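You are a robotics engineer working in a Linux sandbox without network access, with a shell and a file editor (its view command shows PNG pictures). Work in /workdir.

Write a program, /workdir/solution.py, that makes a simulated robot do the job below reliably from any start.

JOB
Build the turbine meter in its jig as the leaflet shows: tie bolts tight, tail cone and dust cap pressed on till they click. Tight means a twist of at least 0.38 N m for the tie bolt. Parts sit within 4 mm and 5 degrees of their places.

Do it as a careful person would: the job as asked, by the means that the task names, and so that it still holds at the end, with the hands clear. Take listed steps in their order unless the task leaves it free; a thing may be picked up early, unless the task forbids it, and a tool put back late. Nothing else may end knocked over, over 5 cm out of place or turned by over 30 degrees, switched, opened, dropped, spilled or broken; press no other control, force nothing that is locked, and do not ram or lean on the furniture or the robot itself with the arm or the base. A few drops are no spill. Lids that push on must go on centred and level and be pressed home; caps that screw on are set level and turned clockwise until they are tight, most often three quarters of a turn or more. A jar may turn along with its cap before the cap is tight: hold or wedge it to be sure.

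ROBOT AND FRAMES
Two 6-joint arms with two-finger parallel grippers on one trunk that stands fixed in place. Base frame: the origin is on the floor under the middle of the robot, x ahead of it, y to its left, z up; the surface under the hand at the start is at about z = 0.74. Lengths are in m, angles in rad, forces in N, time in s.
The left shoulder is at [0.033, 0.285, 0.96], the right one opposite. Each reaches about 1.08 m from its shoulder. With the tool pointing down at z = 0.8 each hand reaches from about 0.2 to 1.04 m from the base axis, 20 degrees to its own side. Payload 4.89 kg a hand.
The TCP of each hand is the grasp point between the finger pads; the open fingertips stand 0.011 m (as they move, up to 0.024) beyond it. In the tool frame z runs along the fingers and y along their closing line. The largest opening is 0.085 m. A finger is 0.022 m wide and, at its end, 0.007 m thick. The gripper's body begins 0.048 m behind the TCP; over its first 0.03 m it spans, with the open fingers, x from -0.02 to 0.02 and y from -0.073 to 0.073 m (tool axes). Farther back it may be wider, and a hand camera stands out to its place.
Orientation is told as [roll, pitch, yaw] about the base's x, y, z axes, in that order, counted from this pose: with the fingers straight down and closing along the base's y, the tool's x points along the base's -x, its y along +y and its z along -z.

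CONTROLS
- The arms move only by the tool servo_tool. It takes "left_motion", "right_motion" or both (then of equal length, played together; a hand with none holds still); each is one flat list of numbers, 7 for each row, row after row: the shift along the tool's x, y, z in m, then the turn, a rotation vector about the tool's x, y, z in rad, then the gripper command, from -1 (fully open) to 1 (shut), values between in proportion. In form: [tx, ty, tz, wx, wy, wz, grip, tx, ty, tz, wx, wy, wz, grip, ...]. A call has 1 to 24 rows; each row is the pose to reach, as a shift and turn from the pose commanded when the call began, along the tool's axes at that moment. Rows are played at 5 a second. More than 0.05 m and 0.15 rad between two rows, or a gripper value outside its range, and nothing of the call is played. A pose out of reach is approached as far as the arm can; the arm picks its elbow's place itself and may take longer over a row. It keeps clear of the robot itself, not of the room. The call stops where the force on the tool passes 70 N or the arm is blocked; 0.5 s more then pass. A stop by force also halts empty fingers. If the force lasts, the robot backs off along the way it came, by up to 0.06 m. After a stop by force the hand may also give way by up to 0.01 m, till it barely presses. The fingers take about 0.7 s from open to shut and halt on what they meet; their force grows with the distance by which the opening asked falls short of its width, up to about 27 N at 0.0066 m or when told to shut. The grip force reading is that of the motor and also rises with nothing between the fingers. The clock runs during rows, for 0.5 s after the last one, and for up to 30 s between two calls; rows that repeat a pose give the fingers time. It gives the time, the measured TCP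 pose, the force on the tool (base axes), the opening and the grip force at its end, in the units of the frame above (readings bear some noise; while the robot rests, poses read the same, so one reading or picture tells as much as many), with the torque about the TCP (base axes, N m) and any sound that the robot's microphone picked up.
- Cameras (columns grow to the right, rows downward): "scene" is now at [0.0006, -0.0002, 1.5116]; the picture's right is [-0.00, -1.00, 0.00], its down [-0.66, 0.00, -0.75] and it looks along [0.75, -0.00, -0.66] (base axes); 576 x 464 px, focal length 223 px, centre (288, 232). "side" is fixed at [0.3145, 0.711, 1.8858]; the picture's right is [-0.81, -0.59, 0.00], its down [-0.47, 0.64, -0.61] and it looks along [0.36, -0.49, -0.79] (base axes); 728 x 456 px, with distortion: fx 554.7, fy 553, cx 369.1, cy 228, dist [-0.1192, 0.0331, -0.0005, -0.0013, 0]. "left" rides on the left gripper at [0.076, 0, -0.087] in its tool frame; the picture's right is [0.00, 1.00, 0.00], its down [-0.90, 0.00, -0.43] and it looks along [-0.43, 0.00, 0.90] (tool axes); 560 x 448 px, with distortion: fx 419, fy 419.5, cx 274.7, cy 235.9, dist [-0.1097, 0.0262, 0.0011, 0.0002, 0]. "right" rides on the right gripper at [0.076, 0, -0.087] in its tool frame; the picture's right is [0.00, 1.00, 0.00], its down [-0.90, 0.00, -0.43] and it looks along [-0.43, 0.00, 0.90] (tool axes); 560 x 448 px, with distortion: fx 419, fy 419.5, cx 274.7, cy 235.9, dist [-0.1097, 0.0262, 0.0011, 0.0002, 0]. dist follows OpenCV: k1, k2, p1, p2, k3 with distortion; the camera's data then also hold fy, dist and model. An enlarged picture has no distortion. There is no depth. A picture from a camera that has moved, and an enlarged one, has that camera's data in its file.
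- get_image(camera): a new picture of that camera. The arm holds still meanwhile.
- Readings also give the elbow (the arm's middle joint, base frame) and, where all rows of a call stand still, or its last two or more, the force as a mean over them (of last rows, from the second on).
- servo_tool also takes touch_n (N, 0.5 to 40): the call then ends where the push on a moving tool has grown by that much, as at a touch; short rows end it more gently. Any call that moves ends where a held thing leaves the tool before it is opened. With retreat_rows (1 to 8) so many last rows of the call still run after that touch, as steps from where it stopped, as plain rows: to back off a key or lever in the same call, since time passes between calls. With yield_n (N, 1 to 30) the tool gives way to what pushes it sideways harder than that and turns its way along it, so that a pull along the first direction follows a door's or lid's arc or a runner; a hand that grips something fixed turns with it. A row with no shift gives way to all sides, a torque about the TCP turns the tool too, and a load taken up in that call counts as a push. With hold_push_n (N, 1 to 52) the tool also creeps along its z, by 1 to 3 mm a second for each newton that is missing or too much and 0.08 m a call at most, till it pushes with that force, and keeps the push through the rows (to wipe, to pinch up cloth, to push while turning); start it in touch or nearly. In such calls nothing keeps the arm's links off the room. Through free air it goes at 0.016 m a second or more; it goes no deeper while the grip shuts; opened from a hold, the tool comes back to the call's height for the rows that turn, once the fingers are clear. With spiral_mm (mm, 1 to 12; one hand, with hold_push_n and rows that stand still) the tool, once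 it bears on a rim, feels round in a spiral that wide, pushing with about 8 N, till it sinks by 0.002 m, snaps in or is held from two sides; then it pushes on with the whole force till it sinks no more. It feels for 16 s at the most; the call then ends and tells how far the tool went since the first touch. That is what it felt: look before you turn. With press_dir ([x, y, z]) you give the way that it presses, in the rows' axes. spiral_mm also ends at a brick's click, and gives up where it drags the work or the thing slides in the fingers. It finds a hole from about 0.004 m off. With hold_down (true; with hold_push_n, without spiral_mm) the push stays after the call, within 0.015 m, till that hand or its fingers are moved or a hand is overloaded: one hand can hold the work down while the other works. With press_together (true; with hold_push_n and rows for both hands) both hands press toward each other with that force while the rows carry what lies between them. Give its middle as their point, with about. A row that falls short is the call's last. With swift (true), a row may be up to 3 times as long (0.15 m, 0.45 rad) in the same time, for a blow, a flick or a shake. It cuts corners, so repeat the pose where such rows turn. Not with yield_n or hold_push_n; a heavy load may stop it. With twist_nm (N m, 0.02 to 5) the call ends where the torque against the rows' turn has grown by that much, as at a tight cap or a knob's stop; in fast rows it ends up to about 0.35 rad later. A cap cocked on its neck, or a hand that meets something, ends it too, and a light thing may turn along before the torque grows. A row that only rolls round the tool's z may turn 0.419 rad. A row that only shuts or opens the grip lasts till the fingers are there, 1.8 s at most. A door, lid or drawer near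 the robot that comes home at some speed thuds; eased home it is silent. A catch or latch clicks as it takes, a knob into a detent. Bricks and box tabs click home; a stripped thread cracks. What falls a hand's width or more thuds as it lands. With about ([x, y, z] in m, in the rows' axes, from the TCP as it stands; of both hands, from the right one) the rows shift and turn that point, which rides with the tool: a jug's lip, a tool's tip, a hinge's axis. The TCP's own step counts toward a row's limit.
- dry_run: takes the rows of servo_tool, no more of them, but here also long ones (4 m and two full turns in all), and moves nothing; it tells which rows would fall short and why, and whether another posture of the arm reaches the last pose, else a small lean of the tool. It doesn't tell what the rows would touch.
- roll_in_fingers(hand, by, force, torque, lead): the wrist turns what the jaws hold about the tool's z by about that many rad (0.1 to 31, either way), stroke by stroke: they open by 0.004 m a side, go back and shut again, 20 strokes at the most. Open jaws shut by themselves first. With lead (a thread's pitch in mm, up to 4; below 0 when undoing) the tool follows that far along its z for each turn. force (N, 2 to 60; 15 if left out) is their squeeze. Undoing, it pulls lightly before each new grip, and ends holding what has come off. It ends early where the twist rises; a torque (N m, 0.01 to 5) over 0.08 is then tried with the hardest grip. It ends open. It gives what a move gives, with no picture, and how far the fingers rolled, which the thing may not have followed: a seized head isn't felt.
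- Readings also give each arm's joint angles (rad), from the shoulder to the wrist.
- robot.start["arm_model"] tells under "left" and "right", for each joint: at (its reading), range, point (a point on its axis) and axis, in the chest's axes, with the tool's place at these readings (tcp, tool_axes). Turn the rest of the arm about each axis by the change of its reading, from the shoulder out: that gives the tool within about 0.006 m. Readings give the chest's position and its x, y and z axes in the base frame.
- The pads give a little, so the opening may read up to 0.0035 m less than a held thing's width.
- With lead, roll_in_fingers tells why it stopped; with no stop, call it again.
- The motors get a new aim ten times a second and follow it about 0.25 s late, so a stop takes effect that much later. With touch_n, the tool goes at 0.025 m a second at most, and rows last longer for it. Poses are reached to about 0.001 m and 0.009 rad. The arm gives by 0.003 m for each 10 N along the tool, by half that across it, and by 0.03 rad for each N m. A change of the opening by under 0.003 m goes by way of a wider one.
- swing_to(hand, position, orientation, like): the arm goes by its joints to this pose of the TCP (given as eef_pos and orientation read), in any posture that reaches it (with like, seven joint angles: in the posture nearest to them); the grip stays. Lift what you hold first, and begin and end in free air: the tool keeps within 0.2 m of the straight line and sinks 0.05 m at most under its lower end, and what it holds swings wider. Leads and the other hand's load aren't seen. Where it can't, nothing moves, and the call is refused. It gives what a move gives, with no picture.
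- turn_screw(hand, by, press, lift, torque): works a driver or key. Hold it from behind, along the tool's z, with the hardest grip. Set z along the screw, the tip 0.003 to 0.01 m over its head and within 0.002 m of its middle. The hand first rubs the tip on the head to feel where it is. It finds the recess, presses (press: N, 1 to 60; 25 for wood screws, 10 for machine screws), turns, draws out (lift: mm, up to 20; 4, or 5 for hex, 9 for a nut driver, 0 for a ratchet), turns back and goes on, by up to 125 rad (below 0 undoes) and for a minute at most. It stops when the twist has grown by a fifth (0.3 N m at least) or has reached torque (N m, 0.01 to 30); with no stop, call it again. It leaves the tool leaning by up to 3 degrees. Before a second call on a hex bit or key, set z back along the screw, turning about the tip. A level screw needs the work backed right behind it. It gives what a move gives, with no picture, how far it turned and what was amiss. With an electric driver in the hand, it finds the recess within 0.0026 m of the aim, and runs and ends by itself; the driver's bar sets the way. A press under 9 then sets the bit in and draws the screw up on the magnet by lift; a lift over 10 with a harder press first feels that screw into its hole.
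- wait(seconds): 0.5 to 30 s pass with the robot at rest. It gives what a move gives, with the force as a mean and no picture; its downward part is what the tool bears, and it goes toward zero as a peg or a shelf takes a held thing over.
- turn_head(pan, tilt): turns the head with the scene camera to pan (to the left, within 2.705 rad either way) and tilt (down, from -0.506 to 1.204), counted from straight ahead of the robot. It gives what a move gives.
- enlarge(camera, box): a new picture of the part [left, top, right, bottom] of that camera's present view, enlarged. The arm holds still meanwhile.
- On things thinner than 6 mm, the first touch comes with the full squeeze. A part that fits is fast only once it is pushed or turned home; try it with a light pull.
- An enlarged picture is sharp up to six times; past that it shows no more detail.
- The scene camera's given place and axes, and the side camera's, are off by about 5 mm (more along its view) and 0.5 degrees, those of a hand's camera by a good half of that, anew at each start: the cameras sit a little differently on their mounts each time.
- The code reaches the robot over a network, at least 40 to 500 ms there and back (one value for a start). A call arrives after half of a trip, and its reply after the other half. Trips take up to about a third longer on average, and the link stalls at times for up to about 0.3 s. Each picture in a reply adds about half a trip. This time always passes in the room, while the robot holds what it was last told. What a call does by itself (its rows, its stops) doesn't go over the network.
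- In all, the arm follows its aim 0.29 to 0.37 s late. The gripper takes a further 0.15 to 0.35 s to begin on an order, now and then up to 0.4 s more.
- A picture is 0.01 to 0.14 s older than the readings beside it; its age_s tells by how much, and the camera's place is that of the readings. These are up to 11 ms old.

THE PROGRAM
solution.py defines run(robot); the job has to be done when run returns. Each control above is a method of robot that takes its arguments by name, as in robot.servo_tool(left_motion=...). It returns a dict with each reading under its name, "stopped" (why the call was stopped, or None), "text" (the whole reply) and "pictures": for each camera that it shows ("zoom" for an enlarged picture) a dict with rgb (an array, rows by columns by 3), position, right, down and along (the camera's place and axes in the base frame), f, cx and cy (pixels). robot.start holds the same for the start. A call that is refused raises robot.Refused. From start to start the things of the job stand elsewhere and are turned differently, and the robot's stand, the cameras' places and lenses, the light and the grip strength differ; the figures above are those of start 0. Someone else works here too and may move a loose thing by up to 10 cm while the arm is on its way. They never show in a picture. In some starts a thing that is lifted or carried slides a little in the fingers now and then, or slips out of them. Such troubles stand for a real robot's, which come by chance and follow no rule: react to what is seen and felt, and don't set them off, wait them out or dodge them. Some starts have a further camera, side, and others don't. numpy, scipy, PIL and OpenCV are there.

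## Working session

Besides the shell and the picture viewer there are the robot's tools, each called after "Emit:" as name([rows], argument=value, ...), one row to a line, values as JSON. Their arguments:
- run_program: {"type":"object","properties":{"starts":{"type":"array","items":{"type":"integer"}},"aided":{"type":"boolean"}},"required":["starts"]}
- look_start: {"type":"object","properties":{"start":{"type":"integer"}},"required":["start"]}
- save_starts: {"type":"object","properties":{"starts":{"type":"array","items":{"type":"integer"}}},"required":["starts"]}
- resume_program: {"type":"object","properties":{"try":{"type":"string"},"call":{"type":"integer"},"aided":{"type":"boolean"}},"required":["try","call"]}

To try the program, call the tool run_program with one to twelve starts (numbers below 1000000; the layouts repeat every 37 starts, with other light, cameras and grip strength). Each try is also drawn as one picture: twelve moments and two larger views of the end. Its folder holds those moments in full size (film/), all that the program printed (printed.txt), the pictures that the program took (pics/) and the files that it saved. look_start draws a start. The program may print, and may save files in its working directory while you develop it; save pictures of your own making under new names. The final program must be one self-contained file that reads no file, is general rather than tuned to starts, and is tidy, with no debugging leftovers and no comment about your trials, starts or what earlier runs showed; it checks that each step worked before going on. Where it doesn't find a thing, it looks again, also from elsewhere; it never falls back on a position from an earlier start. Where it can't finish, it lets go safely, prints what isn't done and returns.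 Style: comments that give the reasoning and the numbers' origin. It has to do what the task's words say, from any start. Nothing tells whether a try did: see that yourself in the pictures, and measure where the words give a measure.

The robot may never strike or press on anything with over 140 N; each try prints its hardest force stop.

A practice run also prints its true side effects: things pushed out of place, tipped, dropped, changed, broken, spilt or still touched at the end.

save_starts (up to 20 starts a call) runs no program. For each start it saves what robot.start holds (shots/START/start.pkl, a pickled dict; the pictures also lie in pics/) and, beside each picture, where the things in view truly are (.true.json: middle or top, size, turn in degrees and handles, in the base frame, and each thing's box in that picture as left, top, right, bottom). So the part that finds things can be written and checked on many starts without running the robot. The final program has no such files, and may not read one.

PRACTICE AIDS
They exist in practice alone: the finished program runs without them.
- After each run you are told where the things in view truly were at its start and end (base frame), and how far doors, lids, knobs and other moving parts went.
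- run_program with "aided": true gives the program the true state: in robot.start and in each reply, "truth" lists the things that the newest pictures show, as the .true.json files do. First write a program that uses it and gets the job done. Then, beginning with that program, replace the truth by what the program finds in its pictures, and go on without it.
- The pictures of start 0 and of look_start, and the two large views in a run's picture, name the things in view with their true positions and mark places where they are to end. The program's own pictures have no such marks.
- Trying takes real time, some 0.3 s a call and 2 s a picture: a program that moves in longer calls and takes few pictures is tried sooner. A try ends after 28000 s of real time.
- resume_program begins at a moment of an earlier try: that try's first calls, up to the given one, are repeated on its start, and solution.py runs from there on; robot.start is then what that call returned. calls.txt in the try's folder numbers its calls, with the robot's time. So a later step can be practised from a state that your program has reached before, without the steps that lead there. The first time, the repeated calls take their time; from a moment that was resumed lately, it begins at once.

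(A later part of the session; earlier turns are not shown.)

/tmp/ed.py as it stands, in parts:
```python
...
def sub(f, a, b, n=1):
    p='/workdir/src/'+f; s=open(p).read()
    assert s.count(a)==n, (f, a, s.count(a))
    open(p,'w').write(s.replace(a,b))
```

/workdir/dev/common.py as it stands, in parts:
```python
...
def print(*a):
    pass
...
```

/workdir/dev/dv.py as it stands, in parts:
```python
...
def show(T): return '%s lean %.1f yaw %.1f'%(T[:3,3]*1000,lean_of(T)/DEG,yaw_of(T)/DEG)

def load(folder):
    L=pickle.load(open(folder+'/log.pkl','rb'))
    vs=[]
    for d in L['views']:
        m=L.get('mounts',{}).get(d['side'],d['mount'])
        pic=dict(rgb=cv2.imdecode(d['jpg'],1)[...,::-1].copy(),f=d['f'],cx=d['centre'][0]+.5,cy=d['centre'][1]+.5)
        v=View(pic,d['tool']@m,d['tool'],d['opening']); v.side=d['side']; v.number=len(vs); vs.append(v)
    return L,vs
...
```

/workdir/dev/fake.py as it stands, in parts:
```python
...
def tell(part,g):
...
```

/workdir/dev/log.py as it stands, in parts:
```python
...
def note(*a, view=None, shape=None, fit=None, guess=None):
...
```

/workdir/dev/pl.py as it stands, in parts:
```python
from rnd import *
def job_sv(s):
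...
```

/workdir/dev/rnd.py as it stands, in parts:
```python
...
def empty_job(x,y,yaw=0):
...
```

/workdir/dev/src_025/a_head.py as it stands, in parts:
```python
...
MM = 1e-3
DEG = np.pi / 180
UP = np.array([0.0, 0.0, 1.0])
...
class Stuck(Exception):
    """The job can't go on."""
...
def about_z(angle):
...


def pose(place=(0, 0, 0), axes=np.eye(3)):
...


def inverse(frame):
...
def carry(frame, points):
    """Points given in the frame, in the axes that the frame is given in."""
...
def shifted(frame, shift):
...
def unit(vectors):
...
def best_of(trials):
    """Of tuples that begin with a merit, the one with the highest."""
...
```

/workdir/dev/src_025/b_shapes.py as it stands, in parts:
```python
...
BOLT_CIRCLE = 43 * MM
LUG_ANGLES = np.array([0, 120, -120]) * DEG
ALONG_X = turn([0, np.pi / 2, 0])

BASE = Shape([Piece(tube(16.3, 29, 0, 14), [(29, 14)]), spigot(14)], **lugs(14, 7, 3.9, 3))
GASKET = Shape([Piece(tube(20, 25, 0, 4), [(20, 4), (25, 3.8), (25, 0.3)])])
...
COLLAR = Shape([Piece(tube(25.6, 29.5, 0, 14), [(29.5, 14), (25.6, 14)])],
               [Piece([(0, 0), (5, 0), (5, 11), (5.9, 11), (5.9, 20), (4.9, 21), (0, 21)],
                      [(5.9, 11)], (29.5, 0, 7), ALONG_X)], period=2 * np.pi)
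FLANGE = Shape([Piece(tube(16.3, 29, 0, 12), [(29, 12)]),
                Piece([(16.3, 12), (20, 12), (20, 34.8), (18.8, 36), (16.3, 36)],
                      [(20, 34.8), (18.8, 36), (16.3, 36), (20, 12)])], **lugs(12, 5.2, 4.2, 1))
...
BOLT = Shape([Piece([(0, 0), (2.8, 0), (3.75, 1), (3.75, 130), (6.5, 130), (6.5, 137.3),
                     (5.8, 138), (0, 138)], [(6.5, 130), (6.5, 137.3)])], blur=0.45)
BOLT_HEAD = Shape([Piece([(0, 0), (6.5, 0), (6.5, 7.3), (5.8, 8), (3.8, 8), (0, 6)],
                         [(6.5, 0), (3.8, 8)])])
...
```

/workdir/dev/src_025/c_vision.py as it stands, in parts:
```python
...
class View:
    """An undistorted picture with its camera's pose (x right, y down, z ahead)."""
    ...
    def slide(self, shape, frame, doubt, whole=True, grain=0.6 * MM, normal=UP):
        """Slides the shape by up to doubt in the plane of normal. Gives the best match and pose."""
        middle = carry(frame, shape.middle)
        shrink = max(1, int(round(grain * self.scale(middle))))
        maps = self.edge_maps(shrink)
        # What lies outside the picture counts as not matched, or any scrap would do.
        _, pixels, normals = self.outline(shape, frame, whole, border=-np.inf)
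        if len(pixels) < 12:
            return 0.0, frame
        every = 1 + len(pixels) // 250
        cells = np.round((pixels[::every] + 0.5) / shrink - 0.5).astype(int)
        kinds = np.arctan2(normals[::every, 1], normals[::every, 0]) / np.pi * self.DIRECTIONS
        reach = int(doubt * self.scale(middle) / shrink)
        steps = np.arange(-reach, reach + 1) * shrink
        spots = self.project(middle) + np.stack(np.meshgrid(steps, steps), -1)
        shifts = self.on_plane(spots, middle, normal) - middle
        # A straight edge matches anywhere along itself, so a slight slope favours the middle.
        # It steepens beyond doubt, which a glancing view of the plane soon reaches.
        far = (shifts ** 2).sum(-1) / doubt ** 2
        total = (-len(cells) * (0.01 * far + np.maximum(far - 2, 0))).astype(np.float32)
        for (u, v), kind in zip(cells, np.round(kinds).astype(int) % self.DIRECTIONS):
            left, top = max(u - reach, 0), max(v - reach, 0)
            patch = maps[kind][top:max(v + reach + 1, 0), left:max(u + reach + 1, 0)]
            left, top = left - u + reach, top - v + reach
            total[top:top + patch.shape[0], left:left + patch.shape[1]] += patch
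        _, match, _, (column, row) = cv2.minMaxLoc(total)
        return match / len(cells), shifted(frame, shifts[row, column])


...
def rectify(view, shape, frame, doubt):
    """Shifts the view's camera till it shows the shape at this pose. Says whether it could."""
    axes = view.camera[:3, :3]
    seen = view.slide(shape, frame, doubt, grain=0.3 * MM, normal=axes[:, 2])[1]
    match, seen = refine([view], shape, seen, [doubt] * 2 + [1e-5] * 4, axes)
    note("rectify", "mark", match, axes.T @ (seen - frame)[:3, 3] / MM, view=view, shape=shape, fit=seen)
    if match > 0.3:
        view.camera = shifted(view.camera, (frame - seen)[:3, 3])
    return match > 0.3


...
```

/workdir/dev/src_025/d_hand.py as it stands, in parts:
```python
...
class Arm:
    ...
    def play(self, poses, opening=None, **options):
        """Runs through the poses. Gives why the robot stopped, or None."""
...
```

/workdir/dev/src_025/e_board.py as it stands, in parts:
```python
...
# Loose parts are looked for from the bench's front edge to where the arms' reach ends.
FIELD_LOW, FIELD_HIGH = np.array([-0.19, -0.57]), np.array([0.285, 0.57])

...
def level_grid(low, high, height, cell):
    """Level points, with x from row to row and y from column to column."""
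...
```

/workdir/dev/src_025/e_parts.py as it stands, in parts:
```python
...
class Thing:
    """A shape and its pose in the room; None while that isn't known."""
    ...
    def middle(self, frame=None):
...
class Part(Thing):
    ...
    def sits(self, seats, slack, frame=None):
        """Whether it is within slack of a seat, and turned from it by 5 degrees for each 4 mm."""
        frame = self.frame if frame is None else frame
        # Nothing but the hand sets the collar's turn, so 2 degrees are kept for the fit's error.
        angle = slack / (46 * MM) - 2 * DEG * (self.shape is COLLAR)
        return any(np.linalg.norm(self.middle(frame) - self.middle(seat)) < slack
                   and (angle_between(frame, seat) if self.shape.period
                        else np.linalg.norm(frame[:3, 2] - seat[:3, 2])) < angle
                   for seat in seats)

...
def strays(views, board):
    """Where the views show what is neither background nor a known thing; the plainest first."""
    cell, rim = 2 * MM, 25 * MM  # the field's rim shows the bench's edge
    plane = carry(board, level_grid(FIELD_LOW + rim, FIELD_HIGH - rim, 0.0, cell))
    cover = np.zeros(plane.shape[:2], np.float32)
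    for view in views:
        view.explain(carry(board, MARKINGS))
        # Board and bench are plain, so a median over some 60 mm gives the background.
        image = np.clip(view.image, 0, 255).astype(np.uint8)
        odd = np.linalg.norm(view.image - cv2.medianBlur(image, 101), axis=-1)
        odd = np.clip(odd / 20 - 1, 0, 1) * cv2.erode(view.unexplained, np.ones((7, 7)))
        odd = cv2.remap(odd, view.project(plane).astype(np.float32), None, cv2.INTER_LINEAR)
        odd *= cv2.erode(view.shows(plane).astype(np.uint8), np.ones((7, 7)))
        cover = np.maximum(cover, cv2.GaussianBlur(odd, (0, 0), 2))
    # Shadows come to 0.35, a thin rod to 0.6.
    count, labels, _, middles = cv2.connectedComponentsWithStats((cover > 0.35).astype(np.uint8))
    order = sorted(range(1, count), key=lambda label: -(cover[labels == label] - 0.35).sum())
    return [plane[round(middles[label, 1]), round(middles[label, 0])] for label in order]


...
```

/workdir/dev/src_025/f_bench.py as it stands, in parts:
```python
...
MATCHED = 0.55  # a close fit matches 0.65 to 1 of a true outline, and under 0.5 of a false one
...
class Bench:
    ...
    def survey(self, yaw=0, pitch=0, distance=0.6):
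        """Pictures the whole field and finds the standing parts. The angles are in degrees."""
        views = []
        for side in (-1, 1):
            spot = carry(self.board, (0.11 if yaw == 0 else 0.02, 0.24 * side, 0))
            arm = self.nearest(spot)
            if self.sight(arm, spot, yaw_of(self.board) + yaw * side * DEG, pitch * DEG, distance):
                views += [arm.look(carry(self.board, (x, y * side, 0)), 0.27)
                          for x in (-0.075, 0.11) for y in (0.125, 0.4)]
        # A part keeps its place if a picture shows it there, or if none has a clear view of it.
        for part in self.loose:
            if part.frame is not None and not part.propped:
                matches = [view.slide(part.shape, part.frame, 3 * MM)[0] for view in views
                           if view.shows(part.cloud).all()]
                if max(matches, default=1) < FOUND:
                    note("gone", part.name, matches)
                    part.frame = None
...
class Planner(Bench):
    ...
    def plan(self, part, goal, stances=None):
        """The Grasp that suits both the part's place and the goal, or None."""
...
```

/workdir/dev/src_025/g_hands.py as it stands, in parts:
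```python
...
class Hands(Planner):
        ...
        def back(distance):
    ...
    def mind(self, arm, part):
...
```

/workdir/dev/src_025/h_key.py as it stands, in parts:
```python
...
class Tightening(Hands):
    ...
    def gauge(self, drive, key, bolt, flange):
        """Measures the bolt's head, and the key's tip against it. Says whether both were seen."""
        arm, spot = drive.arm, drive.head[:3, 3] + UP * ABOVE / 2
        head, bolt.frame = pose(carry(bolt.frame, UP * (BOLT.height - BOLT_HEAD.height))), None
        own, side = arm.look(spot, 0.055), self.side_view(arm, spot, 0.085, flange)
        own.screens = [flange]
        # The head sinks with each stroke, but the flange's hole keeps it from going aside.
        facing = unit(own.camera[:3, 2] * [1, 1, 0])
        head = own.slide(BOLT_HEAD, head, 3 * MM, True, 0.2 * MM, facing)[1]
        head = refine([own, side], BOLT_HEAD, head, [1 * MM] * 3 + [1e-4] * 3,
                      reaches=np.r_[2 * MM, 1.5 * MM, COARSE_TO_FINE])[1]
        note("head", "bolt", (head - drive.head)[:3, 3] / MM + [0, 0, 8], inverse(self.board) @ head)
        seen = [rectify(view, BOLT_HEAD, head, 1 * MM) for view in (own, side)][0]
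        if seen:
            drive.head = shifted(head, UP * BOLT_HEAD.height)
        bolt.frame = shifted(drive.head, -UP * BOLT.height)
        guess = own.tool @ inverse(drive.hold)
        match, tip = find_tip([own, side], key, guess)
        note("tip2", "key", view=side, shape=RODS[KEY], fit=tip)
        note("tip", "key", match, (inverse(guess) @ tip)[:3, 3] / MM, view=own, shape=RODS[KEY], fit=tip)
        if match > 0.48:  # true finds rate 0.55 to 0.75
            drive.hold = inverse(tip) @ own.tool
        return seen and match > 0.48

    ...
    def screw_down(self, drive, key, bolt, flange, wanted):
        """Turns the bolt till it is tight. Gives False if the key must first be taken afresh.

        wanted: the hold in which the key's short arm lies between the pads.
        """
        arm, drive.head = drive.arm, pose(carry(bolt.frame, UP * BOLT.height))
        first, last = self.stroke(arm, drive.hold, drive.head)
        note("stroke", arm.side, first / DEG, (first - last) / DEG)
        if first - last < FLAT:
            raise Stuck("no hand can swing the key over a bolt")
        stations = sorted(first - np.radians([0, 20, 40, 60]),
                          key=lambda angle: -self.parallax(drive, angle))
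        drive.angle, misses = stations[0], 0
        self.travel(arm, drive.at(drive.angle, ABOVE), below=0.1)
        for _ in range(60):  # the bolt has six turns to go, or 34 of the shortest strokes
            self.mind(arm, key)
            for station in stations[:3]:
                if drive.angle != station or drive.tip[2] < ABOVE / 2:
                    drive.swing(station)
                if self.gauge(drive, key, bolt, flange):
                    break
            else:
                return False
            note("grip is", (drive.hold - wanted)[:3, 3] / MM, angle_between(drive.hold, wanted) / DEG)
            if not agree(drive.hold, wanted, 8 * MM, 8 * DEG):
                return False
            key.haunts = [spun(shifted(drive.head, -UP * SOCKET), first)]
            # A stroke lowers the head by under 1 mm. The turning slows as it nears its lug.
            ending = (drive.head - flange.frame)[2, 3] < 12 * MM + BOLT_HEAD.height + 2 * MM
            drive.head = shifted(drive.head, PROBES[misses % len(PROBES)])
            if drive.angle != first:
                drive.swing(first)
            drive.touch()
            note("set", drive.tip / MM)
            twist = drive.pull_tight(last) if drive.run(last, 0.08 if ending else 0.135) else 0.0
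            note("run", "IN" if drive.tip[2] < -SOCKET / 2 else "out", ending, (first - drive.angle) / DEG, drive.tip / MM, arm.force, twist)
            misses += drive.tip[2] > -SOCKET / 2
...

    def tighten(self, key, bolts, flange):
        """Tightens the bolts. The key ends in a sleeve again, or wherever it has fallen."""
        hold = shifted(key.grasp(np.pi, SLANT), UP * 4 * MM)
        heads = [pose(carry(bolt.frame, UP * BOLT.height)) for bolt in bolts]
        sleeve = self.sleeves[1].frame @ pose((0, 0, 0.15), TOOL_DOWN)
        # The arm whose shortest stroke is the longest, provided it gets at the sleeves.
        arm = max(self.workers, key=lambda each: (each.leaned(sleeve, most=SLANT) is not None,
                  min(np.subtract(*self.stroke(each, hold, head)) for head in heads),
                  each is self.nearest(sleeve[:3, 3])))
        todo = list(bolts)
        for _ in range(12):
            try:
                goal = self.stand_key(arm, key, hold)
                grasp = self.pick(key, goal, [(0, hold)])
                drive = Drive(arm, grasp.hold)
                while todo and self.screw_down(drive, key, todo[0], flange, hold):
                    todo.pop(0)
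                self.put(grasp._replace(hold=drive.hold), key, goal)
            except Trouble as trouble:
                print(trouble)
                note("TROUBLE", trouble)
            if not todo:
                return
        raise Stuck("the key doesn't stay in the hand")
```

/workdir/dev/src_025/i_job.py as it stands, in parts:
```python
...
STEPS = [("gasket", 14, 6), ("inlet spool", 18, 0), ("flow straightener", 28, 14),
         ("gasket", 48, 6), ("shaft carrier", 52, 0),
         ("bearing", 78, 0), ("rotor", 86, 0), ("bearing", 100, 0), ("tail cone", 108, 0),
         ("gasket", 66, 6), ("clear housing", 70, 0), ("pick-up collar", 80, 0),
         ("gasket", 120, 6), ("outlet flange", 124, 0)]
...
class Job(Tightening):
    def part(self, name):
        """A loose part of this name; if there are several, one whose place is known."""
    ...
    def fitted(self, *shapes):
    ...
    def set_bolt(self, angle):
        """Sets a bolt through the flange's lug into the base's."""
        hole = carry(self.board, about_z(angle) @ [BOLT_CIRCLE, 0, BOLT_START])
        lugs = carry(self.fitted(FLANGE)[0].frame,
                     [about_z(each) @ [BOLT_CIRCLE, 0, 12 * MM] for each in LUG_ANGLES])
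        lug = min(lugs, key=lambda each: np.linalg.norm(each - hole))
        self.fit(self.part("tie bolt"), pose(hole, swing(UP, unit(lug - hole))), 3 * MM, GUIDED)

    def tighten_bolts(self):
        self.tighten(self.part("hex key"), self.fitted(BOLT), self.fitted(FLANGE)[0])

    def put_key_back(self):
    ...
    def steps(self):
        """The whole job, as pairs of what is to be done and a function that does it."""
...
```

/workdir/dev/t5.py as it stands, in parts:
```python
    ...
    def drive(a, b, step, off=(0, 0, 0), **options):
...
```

```bash
cd /tmp && cat > e1.py <<'E'
from ed import sub
sub('c_vision.py','''    """Shifts the view's camera till it shows the shape at this pose. Says whether it could."""''','''    """Shifts the view's camera till it shows the shape at this pose. Gives the match."""''')
sub('c_vision.py','''    return match > 0.3
''','''    return match
''')
sub('e_board.py','np.array([0.285, 0.57])','np.array([0.35, 0.57])')
sub('e_parts.py','''    cell, rim = 2 * MM, 25 * MM  # the field's rim shows the bench's edge
    plane = carry(board, level_grid(FIELD_LOW + rim, FIELD_HIGH - rim, 0.0, cell))
''','''    # The field's rim shows the bench's edge, and nothing that falls gets as far as its back.
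    plane = carry(board, level_grid(FIELD_LOW + 0.025, FIELD_HIGH - (0.09, 0.025), 0.0, 2 * MM))
''')
sub('e_parts.py','''        return any(np.linalg.norm(self.middle(frame) - self.middle(seat)) < slack
''','''        if self.shape is BOLT and (seats[0] - frame)[2, 3] > HANGING:
            return False
        return any(np.linalg.norm(self.middle(frame) - self.middle(seat)) < slack
''')
sub('b_shapes.py','''LUG_ANGLES = np.array([0, 120, -120]) * DEG
''','''LUG_ANGLES = np.array([0, 120, -120]) * DEG
LUG_TOP = 12 * MM  # of the flange
HANGING = 4.5 * MM  # most of the 7 mm that a bolt sinks if it slips past its thread
''')
sub('i_job.py','[BOLT_CIRCLE, 0, 12 * MM]','[BOLT_CIRCLE, 0, LUG_TOP]')
sub('i_job.py','''        self.tighten(self.part("hex key"), self.fitted(BOLT), self.fitted(FLANGE)[0])
''','''        """Tightens the bolts. One that has slipped past its thread is drawn and set again."""
        todo = self.fitted(BOLT)
        for _ in range(4):
            self.tighten(self.part("hex key"), todo, self.fitted(FLANGE)[0])
            if not todo:
                return
            self.set_bolt(LUG_ANGLES[-len(todo)])
        raise Stuck("a tie bolt doesn't catch its thread")
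''')
sub('h_key.py','''        # The head sinks with each stroke, but the flange's hole keeps it from going aside.
        facing = unit(own.camera[:3, 2] * [1, 1, 0])
        head = own.slide(BOLT_HEAD, head, 3 * MM, True, 0.2 * MM, facing)[1]
''','''        # The head may have sunk as far as its lug, but the hole keeps it from going aside.
        facing = unit(own.camera[:3, 2] * [1, 1, 0])
        lowest = shifted(head, UP * ((flange.frame - head)[2, 3] + LUG_TOP))
        head = best_of(own.slide(BOLT_HEAD, each, 3 * MM, True, 0.2 * MM, facing)
                       for each in (head, lowest))[1]
''')
sub('h_key.py','''for view in (own, side)][0]
''','''for view in (own, side)][0] > MATCHED
''')
sub('h_key.py','''        """Turns the bolt till it is tight. Gives False if the key must first be taken afresh.
''','''        """Turns the bolt till it is tight. Gives False if it or the key must be taken afresh.
''')
sub('h_key.py','''            self.mind(arm, key)
            for station in stations[:3]:''','''            self.mind(arm, key)
            before = drive.head
            for station in stations[:3]:''')
sub('h_key.py','''            note("grip is",''','''            if (before - drive.head)[2, 3] > HANGING:
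                self.stack.remove(bolt)
                self.loose.append(bolt)
                return False
            note("grip is",''')
sub('h_key.py','< 12 * MM + BOLT_HEAD.height','< LUG_TOP + BOLT_HEAD.height')
sub('h_key.py','''    def tighten(self, key, bolts, flange):
        """Tightens the bolts. The key ends in a sleeve again, or wherever it has fallen."""
''','''    def tighten(self, key, todo, flange):
        """Tightens bolts and strikes them off the list, till it is empty or one has come loose.

        The key ends in a sleeve again, or wherever it has fallen.
        """
''')
sub('h_key.py','for bolt in bolts]','for bolt in todo]')
sub('h_key.py','''        todo = list(bolts)
''','')
sub('h_key.py','''            if not todo:
                return
        raise Stuck("the key doesn't''','''            if not todo or todo[0] in self.loose:
                return
        raise Stuck("the key doesn't''')
sub('f_bench.py','''        views = []
        for side in (-1, 1):
''','''        # Parts get beside the leaflet only by being pushed, so a first look leaves that strip out.
        views, rows = [], [-0.075, 0.11] + [0.28] * (self.leaflet is not None)
        for side in (-1, 1):
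''')
sub('f_bench.py','for x in (-0.075, 0.11) for y','for x in rows for y')
E
python3 e1.py && cd /workdir && grep -n "cell" src/e_parts.py; dev/build.sh dev/log.py dev/common.py dev/t8.py && cat dev/rnd.py && cat > /tmp/g1.py <<'E'
import sys; sys.path.insert(0,'/workdir/dev')
from dv import *
import re
for f in sys.argv[1:]:
    L=pickle.load(open('/workdir/runs/'+f+'/log.pkl','rb')); B=L['board']
    def V(n):
        d=L['views'][n]; m=L['mounts'][d['side']]
        return View(dict(rgb=cv2.imdecode(d['jpg'],1)[...,::-1].copy(),f=d['f'],cx=d['centre'][0]+.5,cy=d['centre'][1]+.5),d['tool']@m,d['tool'],d['opening'])
    E=[e for e in L['events'] if e['shape']=='BOLT_HEAD'][::2]; out=[]
    for e in E[::(7 if '52' in f else 5)]:
        own=V(e['view']); fl=Thing(FLANGE,[x for s,x in e['screens'] if s=='FLANGE'][0]); own.screens=[fl]
        head=shifted(e['fit'],UP*0.4*MM); facing=unit(own.camera[:3,2]*[1,1,0])
        lowest=shifted(head,UP*((fl.frame-head)[2,3]+LUG_TOP))
        a,b=[own.slide(BOLT_HEAD,each,3*MM,True,0.2*MM,facing) for each in (head,lowest)]
        h=best_of([a,b])[1]
        out.append('%.2f/%.2f:%.1f(%.2f)'%(a[0],b[0],(h-head)[2,3]*1000,rectify(own,BOLT_HEAD,h,1*MM)) if setattr(own,'number',0) is None else '')
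    print(f,' '.join(out),flush=True)
E
export OMP_NUM_THREADS=1 OPENBLAS_NUM_THREADS=1; (python3 /tmp/g1.py 025_start52 025_start69 025_start58 > /tmp/o1 2>&1 &  python3 /tmp/g1.py 025_start36 025_start51 025_start77 025_start60 > /tmp/o2 2>&1; wait); cat /tmp/o1 /tmp/o2; grep -h " head bolt" runs/02[35]_*/notes.txt | awk '{gsub("]","",$6); print $6}' | sort -n | head -5
```

```text
"""Random layouts through the real deliver loop with a fake pick/put."""
from fake import *
from lay import board_of,NAMES
POOL={}
for s_ in range(24):
    for t in truth(s_):
        if t['name'] in NAMES: POOL.setdefault(NAMES[t['name']],[]).append(carry(inverse(board_of(s_)),t['centre'])[:2])
POOL[CAP]=[carry(inverse(job_for(s_).board),job_for(s_).part('dust cap').frame[:3,3])[:2] for s_ in range(12)]
sol.print=lambda *a:None
START=pickle.load(open('/workdir/shots/0/start.pkl','rb'))
def empty_job(x,y,yaw=0):
    r=R(); r.start=START; j=Job(r)
    j.board=pose(about_z(yaw*DEG)@[x,y,0]+[0,0,0.748],about_z(yaw*DEG))
    j.workers=[a for a in j.arms if np.hypot(*(j.board[:3,3]-a.shoulder)[:2])<1.05]
    j.furnish(); return j
def rest_pose(shape,xy,rng):
    beyond=np.maximum(BOARD_LOW-xy,xy-BOARD_HIGH); k=beyond.argmax(); b=beyond[k]; r=shape.radius
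    out=np.zeros(3); out[k]=np.sign(xy[k]); spin=about_z(rng.uniform(0,6.28))
    if b<0: return pose((*xy,0),spin)
    if b>r: return pose((*xy,-0.008),spin)
    edge=np.r_[xy,0]-out*b; side=np.array([-out[1],out[0],0])
    lean=np.arcsin(min(0.008/(r+b),1))
    if lean>42*DEG or (r<0.01 and rng.random()<0.5):
        if shape is BEARING:
            ax=turn(side*np.pi/2); ax=ax if ax[0,2]<0.1 else turn(-side*np.pi/2); return pose(edge+out*0.0055-ax[:,2]*0.004,ax)
        ax=about_z(rng.uniform(-1,1))@turn(side*np.pi/2); return pose(edge+out*0.021-ax[:,2]*0.009,ax)
    ax=turn(lean*side); foot=edge+ax@out*b
    return pose(foot,ax@spin)
def layout(j,rng):
    fixed=np.vstack([t.cloud for t in j.things() if t.shape is not RAIL]); rails=np.vstack([t.cloud for t in j.rails]); placed=[]
    for p in j.loose:
        while p.frame is None:
            xy=POOL[p.shape][rng.integers(len(POOL[p.shape]))]+rng.uniform(-0.02,0.02,2); c=carry(j.board,(*xy,0)); r=p.shape.span
            if min(np.hypot(c[0]-0.033,c[1]-y) for y in (-.285,.285))>1.025 or xy[0]<-0.165: continue
            if xy[0]+r>0.235 and abs(xy[1])<0.29 or xy[0]+p.shape.radius>0.2 and abs(xy[1])<0.29: continue
            if np.hypot(*(fixed-c)[:,:2].T).min()<r+0.015 or np.hypot(*(rails-c)[:,:2].T).min()<p.shape.radius: continue
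            if any(np.hypot(*(c-d)[:2])<r+q+0.02 for d,q in placed): continue
            p.frame=j.board@rest_pose(p.shape,xy,rng); placed.append((c,r))
def play(j,steps):
    out=[]
    def pick(part,goal,stances=None):
        g=j.plan(part,goal,stances)
        if g is None: out.append('%s NONE %s'%(part.name[-7:],show(inverse(j.board)@part.frame))); raise Awkward('none')
        if part.shape is KEY: out.append(tell(part,g))
        return g
    def put(g,part,goal): part.frame=g.seat; j.arms[0].clicks+=1
    def screw_down(drive,key,bolt,mark,wanted):
        a,b=j.stroke(drive.arm,drive.hold,pose(carry(bolt.frame,UP*BOLT.height))); out.append('%.0f'%((a-b)/DEG)); return True
    def examine(p,g): p.frame,p.propped=g,True; out.append("EXAMINE"); return True
    j.examine=examine; j.pick=pick; j.screw_down=screw_down; j.put=put; j.empty_hands=lambda p:None
    for what,step in steps:
        try: step()
        except Stuck as e: out.append('STUCK '+str(e)); break
    return out
if __name__=='__main__':
    for seed in range(int(sys.argv[1]),int(sys.argv[2])):
        rng=np.random.default_rng(seed); x=rng.choice([0.785,0.835,0.885],p=[0.48,0.44,0.08]); y=rng.choice([-0.145,-0.095,-0.045,0.005]); yaw=-45*(rng.random()<0.12 and x<0.85)
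        j=empty_job(x,y,yaw); layout(j,rng); t0=time.time(); S=j.steps()
        print(seed,x,y,yaw,'|'.join(play(j,S[2:16]+[S[-2]])),'%.0fs'%(time.time()-t0),flush=True)
Traceback (most recent call last):
  File "/tmp/g1.py", line 16, in <module>
    out.append('%.2f/%.2f:%.1f(%.2f)'%(a[0],b[0],(h-head)[2,3]*1000,rectify(own,BOLT_HEAD,h,1*MM)) if setattr(own,'number',0) is None else '')
                                                                    ~~~~~~~^^^^^^^^^^^^^^^^^^^^^^
  File "/workdir/dev/sol.py", line 592, in rectify
    note("rectify", "mark", match, axes.T @ (seen - frame)[:3, 3] / MM, view=view, shape=shape, fit=seen)
    ^^^^
NameError: name 'note' is not defined. Did you mean: 'None'?
Traceback (most recent call last):
  File "/tmp/g1.py", line 16, in <module>
    out.append('%.2f/%.2f:%.1f(%.2f)'%(a[0],b[0],(h-head)[2,3]*1000,rectify(own,BOLT_HEAD,h,1*MM)) if setattr(own,'number',0) is None else '')
                                                                    ~~~~~~~^^^^^^^^^^^^^^^^^^^^^^
  File "/workdir/dev/sol.py", line 592, in rectify
    note("rectify", "mark", match, axes.T @ (seen - frame)[:3, 3] / MM, view=view, shape=shape, fit=seen)
    ^^^^
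NameError: name 'note' is not defined. Did you mean: 'None'?
-2.66
-2.38
-2.34
-1.99
-1.81
```

```bash
cd /workdir/dev && export OMP_NUM_THREADS=1 OPENBLAS_NUM_THREADS=1; sed -i 's/^import re$/sol.note=lambda *a,**k:None/' /tmp/g1.py; cat > /tmp/g2.py <<'E'
import sys; sys.path.insert(0,'/workdir/dev')
from pl import *
# a hanging bolt, through the real loop
for x,y in ((0.785,-0.045),(0.885,-0.095)):
  for k in range(3):
    j=empty_job(x,y); j.leaflet=j.board@pose((0.21,0,-0.008))
    for name,h,_ in STEPS:
        p=j.part(name); p.frame=j.board@pose((0,0,h*MM),about_z(np.pi*(p.shape is COLLAR))); j.loose.remove(p); j.stack.append(p)
    S=j.steps(); out=play(j,S[16:19])
    b=j.fitted(BOLT)[k]; b.frame=shifted(b.frame,-UP*7*MM); j.stack.remove(b); j.loose.append(b); plan=j.plan
    def p(part,goal,st=None):
        g=plan(part,goal,st)
        if g: print('  ',tell(part,g),show(inverse(j.board)@part.frame),'->',(inverse(j.board)@g.seat)[:3,3]*1000)
        return g
    j.plan=p
    print(x,k,out,play(j,[S[16+k]])[:3],flush=True)
j=job_sv(35); j.part('flow straightener').frame=pose((1.096,0.225,0.74)); plan=j.plan; j.plan=p
print(play(j,j.steps()[2:5]))
E
(timeout 100 python3 /tmp/g1.py 025_start52 025_start69 025_start58 025_start77 025_start60 > /tmp/o1 2>&1 &  timeout 100 python3 /tmp/g2.py > /tmp/o2 2>&1; wait); cat /tmp/o1 /tmp/o2
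```

```text
025_start52 0.54/0.20:-0.4(0.91) 0.59/0.22:-0.4(0.90) 0.57/0.28:-0.4(0.91) 0.60/0.54:-0.4(0.94) 0.56/0.54:-0.4(0.93) 0.54/0.56:-0.3(0.93) 0.59/0.58:-0.4(0.90) 0.19/0.68:-8.5(0.98) 0.19/0.65:-8.3(1.00) 0.18/0.71:-8.2(0.98) 0.19/0.67:-8.4(1.00) 0.20/0.62:-8.4(0.96) 0.18/0.64:-8.5(0.94) 0.19/0.62:-8.3(0.90) 0.18/0.67:-8.5(1.00) 0.19/0.65:-8.4(0.96) 0.18/0.72:-8.4(0.99) 0.19/0.66:-8.5(0.97) 0.17/0.70:-8.4(0.98) 0.18/0.66:-8.3(0.96) 0.20/0.67:-8.4(0.99) 0.17/0.70:-8.4(1.00) 0.19/0.65:-8.4(0.98) 0.18/0.71:-8.3(1.00) 0.21/0.60:-8.2(0.95) 0.63/0.24:-0.4(0.95) 0.60/0.58:-0.4(0.94) 0.60/0.60:-0.3(0.91) 0.62/0.22:-0.4(0.93) 0.62/0.33:-0.4(0.93) 0.63/0.62:-0.4(0.94)
025_start69 0.61/0.21:-0.4(0.93) 0.61/0.27:-0.4(0.95) 0.58/0.40:-0.4(0.94) 0.59/0.62:-0.3(0.98) 0.61/0.59:-0.4(0.88) 0.67/0.69:-0.5(0.97) 0.66/0.26:-0.4(0.93) 0.63/0.25:-0.4(0.98) 0.65/0.62:-0.4(0.95) 0.65/0.62:-0.4(0.91) 0.63/0.67:-0.4(0.94) 0.57/0.19:-0.4(0.93) 0.60/0.23:-0.4(0.94) 0.66/0.32:-0.4(0.95) 0.65/0.64:-0.4(0.93) 0.62/0.63:-0.4(0.96)
025_start58 0.63/0.20:-0.4(0.93) 0.62/0.26:-0.4(0.92) 0.61/0.62:-0.3(0.87) 0.57/0.61:-0.5(0.89) 0.63/0.65:-0.5(0.98) 0.59/0.28:-0.4(0.89) 0.59/0.28:-0.4(0.93) 0.61/0.64:-0.4(0.92) 0.62/0.63:-0.4(0.87) 0.64/0.20:-0.4(0.90) 0.63/0.28:-0.4(0.98) 0.69/0.68:-0.4(0.96) 0.66/0.65:-0.4(0.92)
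025_start77 0.56/0.22:-0.4(0.96) 0.64/0.63:-0.4(0.96) 0.69/0.22:-0.4(0.99) 0.65/0.63:-0.4(0.94) 0.69/0.21:-0.4(0.95) 0.63/0.31:-0.4(0.95) 0.64/0.63:-0.4(0.95)
025_start60 0.57/0.19:-0.4(0.94) 0.58/0.25:-0.4(0.95) 0.61/0.54:-0.4(0.96) 0.61/0.59:-0.4(0.98) 0.66/0.65:-0.4(0.99) 0.64/0.22:-0.4(0.98) 0.63/0.61:-0.4(0.98) 0.66/0.66:-0.4(0.96) 0.66/0.25:-0.4(0.98) 0.63/0.60:-0.4(0.96)
   bolt r8 [43.  0.  6.] lean 0.0 yaw 15.0 -> [43.  0. 13.]
0.785 0 [] []
   bolt l-0 [-21.5   37.24   6.  ] lean 0.0 yaw 0.0 -> [-21.5   37.24  13.  ]
0.785 1 [] []
   bolt r-0 [-21.5  -37.24   6.  ] lean 0.0 yaw 15.0 -> [-21.5  -37.24  13.  ]
0.785 2 [] []
   bolt r24 [43.  0.  6.] lean 0.0 yaw 15.0 -> [43.  0. 13.]
0.885 0 [] []
   bolt r16 [-21.5   37.24   6.  ] lean 0.0 yaw 75.0 -> [-21.5   37.24  13.  ]
0.885 1 [] []
   bolt r8 [-21.5  -37.24   6.  ] lean 0.0 yaw 30.0 -> [-21.5  -37.24  13.  ]
0.885 2 [] []
   sket l-0 [-80.  118.    9.3] lean 0.0 yaw 0.0 -> [ 0.  0. 14.]
   pool l-0 [-55.41 425.11  -8.  ] lean 0.0 yaw 0.0 -> [ 0.  0. 18.]
   ener l40 [311.45 269.42  -8.04] lean 0.0 yaw -0.1 -> [ 0.  0. 28.]
[]
```

```bash
cd /workdir/dev && export OMP_NUM_THREADS=1 OPENBLAS_NUM_THREADS=1; (timeout 70 python3 sv.py 025_start72 025_start69 025_start36 025_start58 025_start51 > /tmp/o1 2>&1 & timeout 70 python3 sv.py 025_start52 025_start77 025_start54 025_start60 025_start68 > /tmp/o2 2>&1; wait); cat /tmp/o1 /tmp/o2; cd ..; grep -H "TROUBLE" runs/025_*/notes.txt | cut -c10-150; grep "STEP\| stroke" runs/025_start58/notes.txt | tail -16; python3 dev/final.py
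```

```text
72 lange 0.53, spool 0.59, t cap 0.69, rotor 0.68, using 0.55, rrier 0.56, ollar 0.61, tener 0.40, aring 0.53, aring 0.51,  cone 0.57 12s
69 lange 0.60, spool 0.59, t cap 0.73, rotor 0.55, using 0.57, rrier 0.57, ollar 0.59, tener 0.43, aring 0.56, aring 0.49,  cone 0.69 12s
36 lange 0.64, spool 0.65, t cap 0.73, rotor 0.46, using 0.57, rrier 0.52, ollar 0.63, tener 0.39, aring 0.51, aring 0.44,  cone 0.68 12s
58 lange 0.59, spool 0.67, t cap 0.70, rotor 0.66, using 0.57, rrier 0.50, ollar 0.64, tener 0.45, aring 0.51, aring 0.48,  cone 0.69 12s
51 lange 0.52, spool 0.62, t cap 0.74, rotor 0.66, using 0.54, rrier 0.53, ollar 0.57, tener 0.40, aring 0.47, aring 0.45,  cone 0.65 12s
52 lange 0.51, spool 0.69, t cap 0.69, rotor 0.56, using 0.58, rrier 0.53, ollar 0.57, tener 0.46, aring 0.48, aring 0.42,  cone 0.63 12s
77 lange 0.55, spool 0.65, t cap 0.69, rotor 0.69, using 0.53, rrier 0.51, ollar 0.56, tener 0.48, aring 0.53, aring 0.50,  cone 0.67 12s
54 lange 0.55, spool 0.58, t cap 0.76, rotor 0.65, using 0.55 ERR438, rrier 0.52, ollar 0.57, tener 0.46, aring 0.47, aring 0.40,  cone 0.60 11s
60 lange 0.49, spool 0.63, t cap 0.68, rotor 0.64, using 0.58, rrier 0.55, ollar 0.62, tener 0.46, aring 0.46, aring 0.27 ERR61,  cone 0.57 12s
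68 lange 0.64, spool 0.68, t cap 0.78, rotor 0.69, using 0.59, rrier 0.46, ollar 0.55, tener 0.41, aring 0.54, aring 0.49,  cone 0.73 12s
start36/notes.txt: 1726 TROUBLE the right arm was stopped on its way: stopped in row 2 (right hand): the held thing left the tool
start36/notes.txt: 1744 TROUBLE no grasp suits the hex key
start52/notes.txt: 2198 TROUBLE the right arm was stopped on its way: stopped in row 24 (right hand): the held thing left the tool
start52/notes.txt: 2267 TROUBLE no grasp suits the hex key
start52/notes.txt: 2297 TROUBLE the right arm was stopped on its way: stopped in row 7 (right hand): the held thing left the tool
start52/notes.txt: 2329 TROUBLE no grasp suits the hex key
start54/notes.txt:  508 TROUBLE the clear housing is not where it was seen
start58/notes.txt:  100 TROUBLE the gasket slipped out of the fingers
start58/notes.txt:  170 TROUBLE the inlet spool slipped out of the fingers
start58/notes.txt:  208 TROUBLE the inlet spool slipped out of the fingers
start58/notes.txt:  911 TROUBLE the tie bolt slipped out of the fingers
start58/notes.txt: 2143 TROUBLE the right arm was stopped on its way: stopped in row 18 (right hand): the held thing left the tool
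start58/notes.txt: 2161 TROUBLE no grasp suits the hex key
start58/notes.txt: 2263 TROUBLE the hex key sits badly in the fingers
start58/notes.txt: 2325 TROUBLE no grasp suits the hex key
start58/notes.txt: 2375 TROUBLE the hex key slipped out of the fingers
start58/notes.txt: 2378 TROUBLE the right arm was stopped on its way: stopped in row 3 (right hand): the held thing left the tool
start60/notes.txt:  421 TROUBLE no grasp suits the bearing
start60/notes.txt:  460 TROUBLE no grasp suits the bearing
start65/notes.txt:  432 TROUBLE the pick-up collar is not where it was seen
start68/notes.txt:  356 TROUBLE the fingers didn't get the tail cone
start69/notes.txt:  541 TROUBLE the outlet flange is not where it was seen
start69/notes.txt: 2447 TROUBLE the looks at the hex key don't agree
start72/notes.txt:  168 TROUBLE the fingers didn't get the flow straightener
start74/notes.txt:  221 TROUBLE the shaft carrier is not where it was seen
start77/notes.txt:  430 TROUBLE the pick-up collar is not where it was seen
  635 STEP fit the pick-up collar
  677 STEP fit the gasket
  761 STEP fit the outlet flange
  803 STEP set a tie bolt
  854 STEP set a tie bolt
  896 STEP set a tie bolt
  973 STEP tighten the tie bolts
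 1036 stroke right -92.00 126.00
 1503 stroke right -89.50 126.00
 1565 stroke right -87.00 126.00
 2044 stroke right -452.00 126.00
 2139 stroke right -422.00 186.00
 2471 stroke right -422.00 186.00
 2759 stroke right -422.00 186.00
 2937 STEP fit the dust cap
 2977 STEP put the hex key back
2420 lines; long: [] left: []
unused globals []
unused attributes set()
UNDEFINED in run {'reason'}
shadows in __init__ {'run'}
UNDEFINED in deliver {'trouble'}
UNDEFINED in tighten {'trouble'}
shadows in set_bolt {'lugs'}
```

```bash
cd /workdir && grep "survey clear" runs/025_start54/notes.txt | head -1; python3 -c "
import pickle; print(pickle.load(open('dev/sv17.pkl','rb'))[2][4][:3,3])"; cp dev/final_solution.py solution.py && cp solution.py dev/final_B.py && grep -c "note(" solution.py; python3 -c "import solution; print(solution.run)"; rm -rf __pycache__; sed -n '/def gauge/,/def parallax/p;/def tighten(/,/^# ----/p' solution.py
```

```text
   69 survey clear housing 0.58 (1082.5 -658.3 740.3 l0.0 y-0)
[ 1.0831679  -0.65809017  0.74025915]
0
<function run at 0x7effb9c9b1a0>
    def gauge(self, drive, key, bolt, flange):
        """Measures the bolt's head, and the key's tip against it. Says whether both were seen."""
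        arm, spot = drive.arm, drive.head[:3, 3] + UP * ABOVE / 2
        head, bolt.frame = pose(carry(bolt.frame, UP * (BOLT.height - BOLT_HEAD.height))), None
        own, side = arm.look(spot, 0.055), self.side_view(arm, spot, 0.085, flange)
        own.screens = [flange]
        # The head may have sunk as far as its lug, but the hole keeps it from going aside.
        facing = unit(own.camera[:3, 2] * [1, 1, 0])
        lowest = shifted(head, UP * ((flange.frame - head)[2, 3] + LUG_TOP))
        head = best_of(own.slide(BOLT_HEAD, each, 3 * MM, True, 0.2 * MM, facing)
                       for each in (head, lowest))[1]
        head = refine([own, side], BOLT_HEAD, head, [1 * MM] * 3 + [1e-4] * 3,
                      reaches=np.r_[2 * MM, 1.5 * MM, COARSE_TO_FINE])[1]
        seen = [rectify(view, BOLT_HEAD, head, 1 * MM) for view in (own, side)][0] > MATCHED
        if seen:
            drive.head = shifted(head, UP * BOLT_HEAD.height)
        bolt.frame = shifted(drive.head, -UP * BOLT.height)
        guess = own.tool @ inverse(drive.hold)
        match, tip = find_tip([own, side], key, guess)
        if match > 0.48:  # true finds rate 0.55 to 0.75
            drive.hold = inverse(tip) @ own.tool
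        return seen and match > 0.48

    def parallax(self, drive, angle):
    def tighten(self, key, todo, flange):
        """Tightens bolts and strikes them off the list, till it is empty or one has come loose.

        The key ends in a sleeve again, or wherever it has fallen.
        """
        hold = shifted(key.grasp(np.pi, SLANT), UP * 4 * MM)
        heads = [pose(carry(bolt.frame, UP * BOLT.height)) for bolt in todo]
        sleeve = self.sleeves[1].frame @ pose((0, 0, 0.15), TOOL_DOWN)
        # The arm whose shortest stroke is the longest, provided it gets at the sleeves.
        arm = max(self.workers, key=lambda each: (each.leaned(sleeve, most=SLANT) is not None,
                  min(np.subtract(*self.stroke(each, hold, head)) for head in heads),
                  each is self.nearest(sleeve[:3, 3])))
        for _ in range(12):
            try:
                goal = self.stand_key(arm, key, hold)
                grasp = self.pick(key, goal, [(0, hold)])
                drive = Drive(arm, grasp.hold)
                while todo and self.screw_down(drive, key, todo[0], flange, hold):
                    todo.pop(0)
                self.put(grasp._replace(hold=drive.hold), key, goal)
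            except Trouble as trouble:
                print(trouble)
            if not todo or todo[0] in self.loose:
                return
        raise Stuck("the key doesn't stay in the hand")


# --------------------------------------------------------------------------
```

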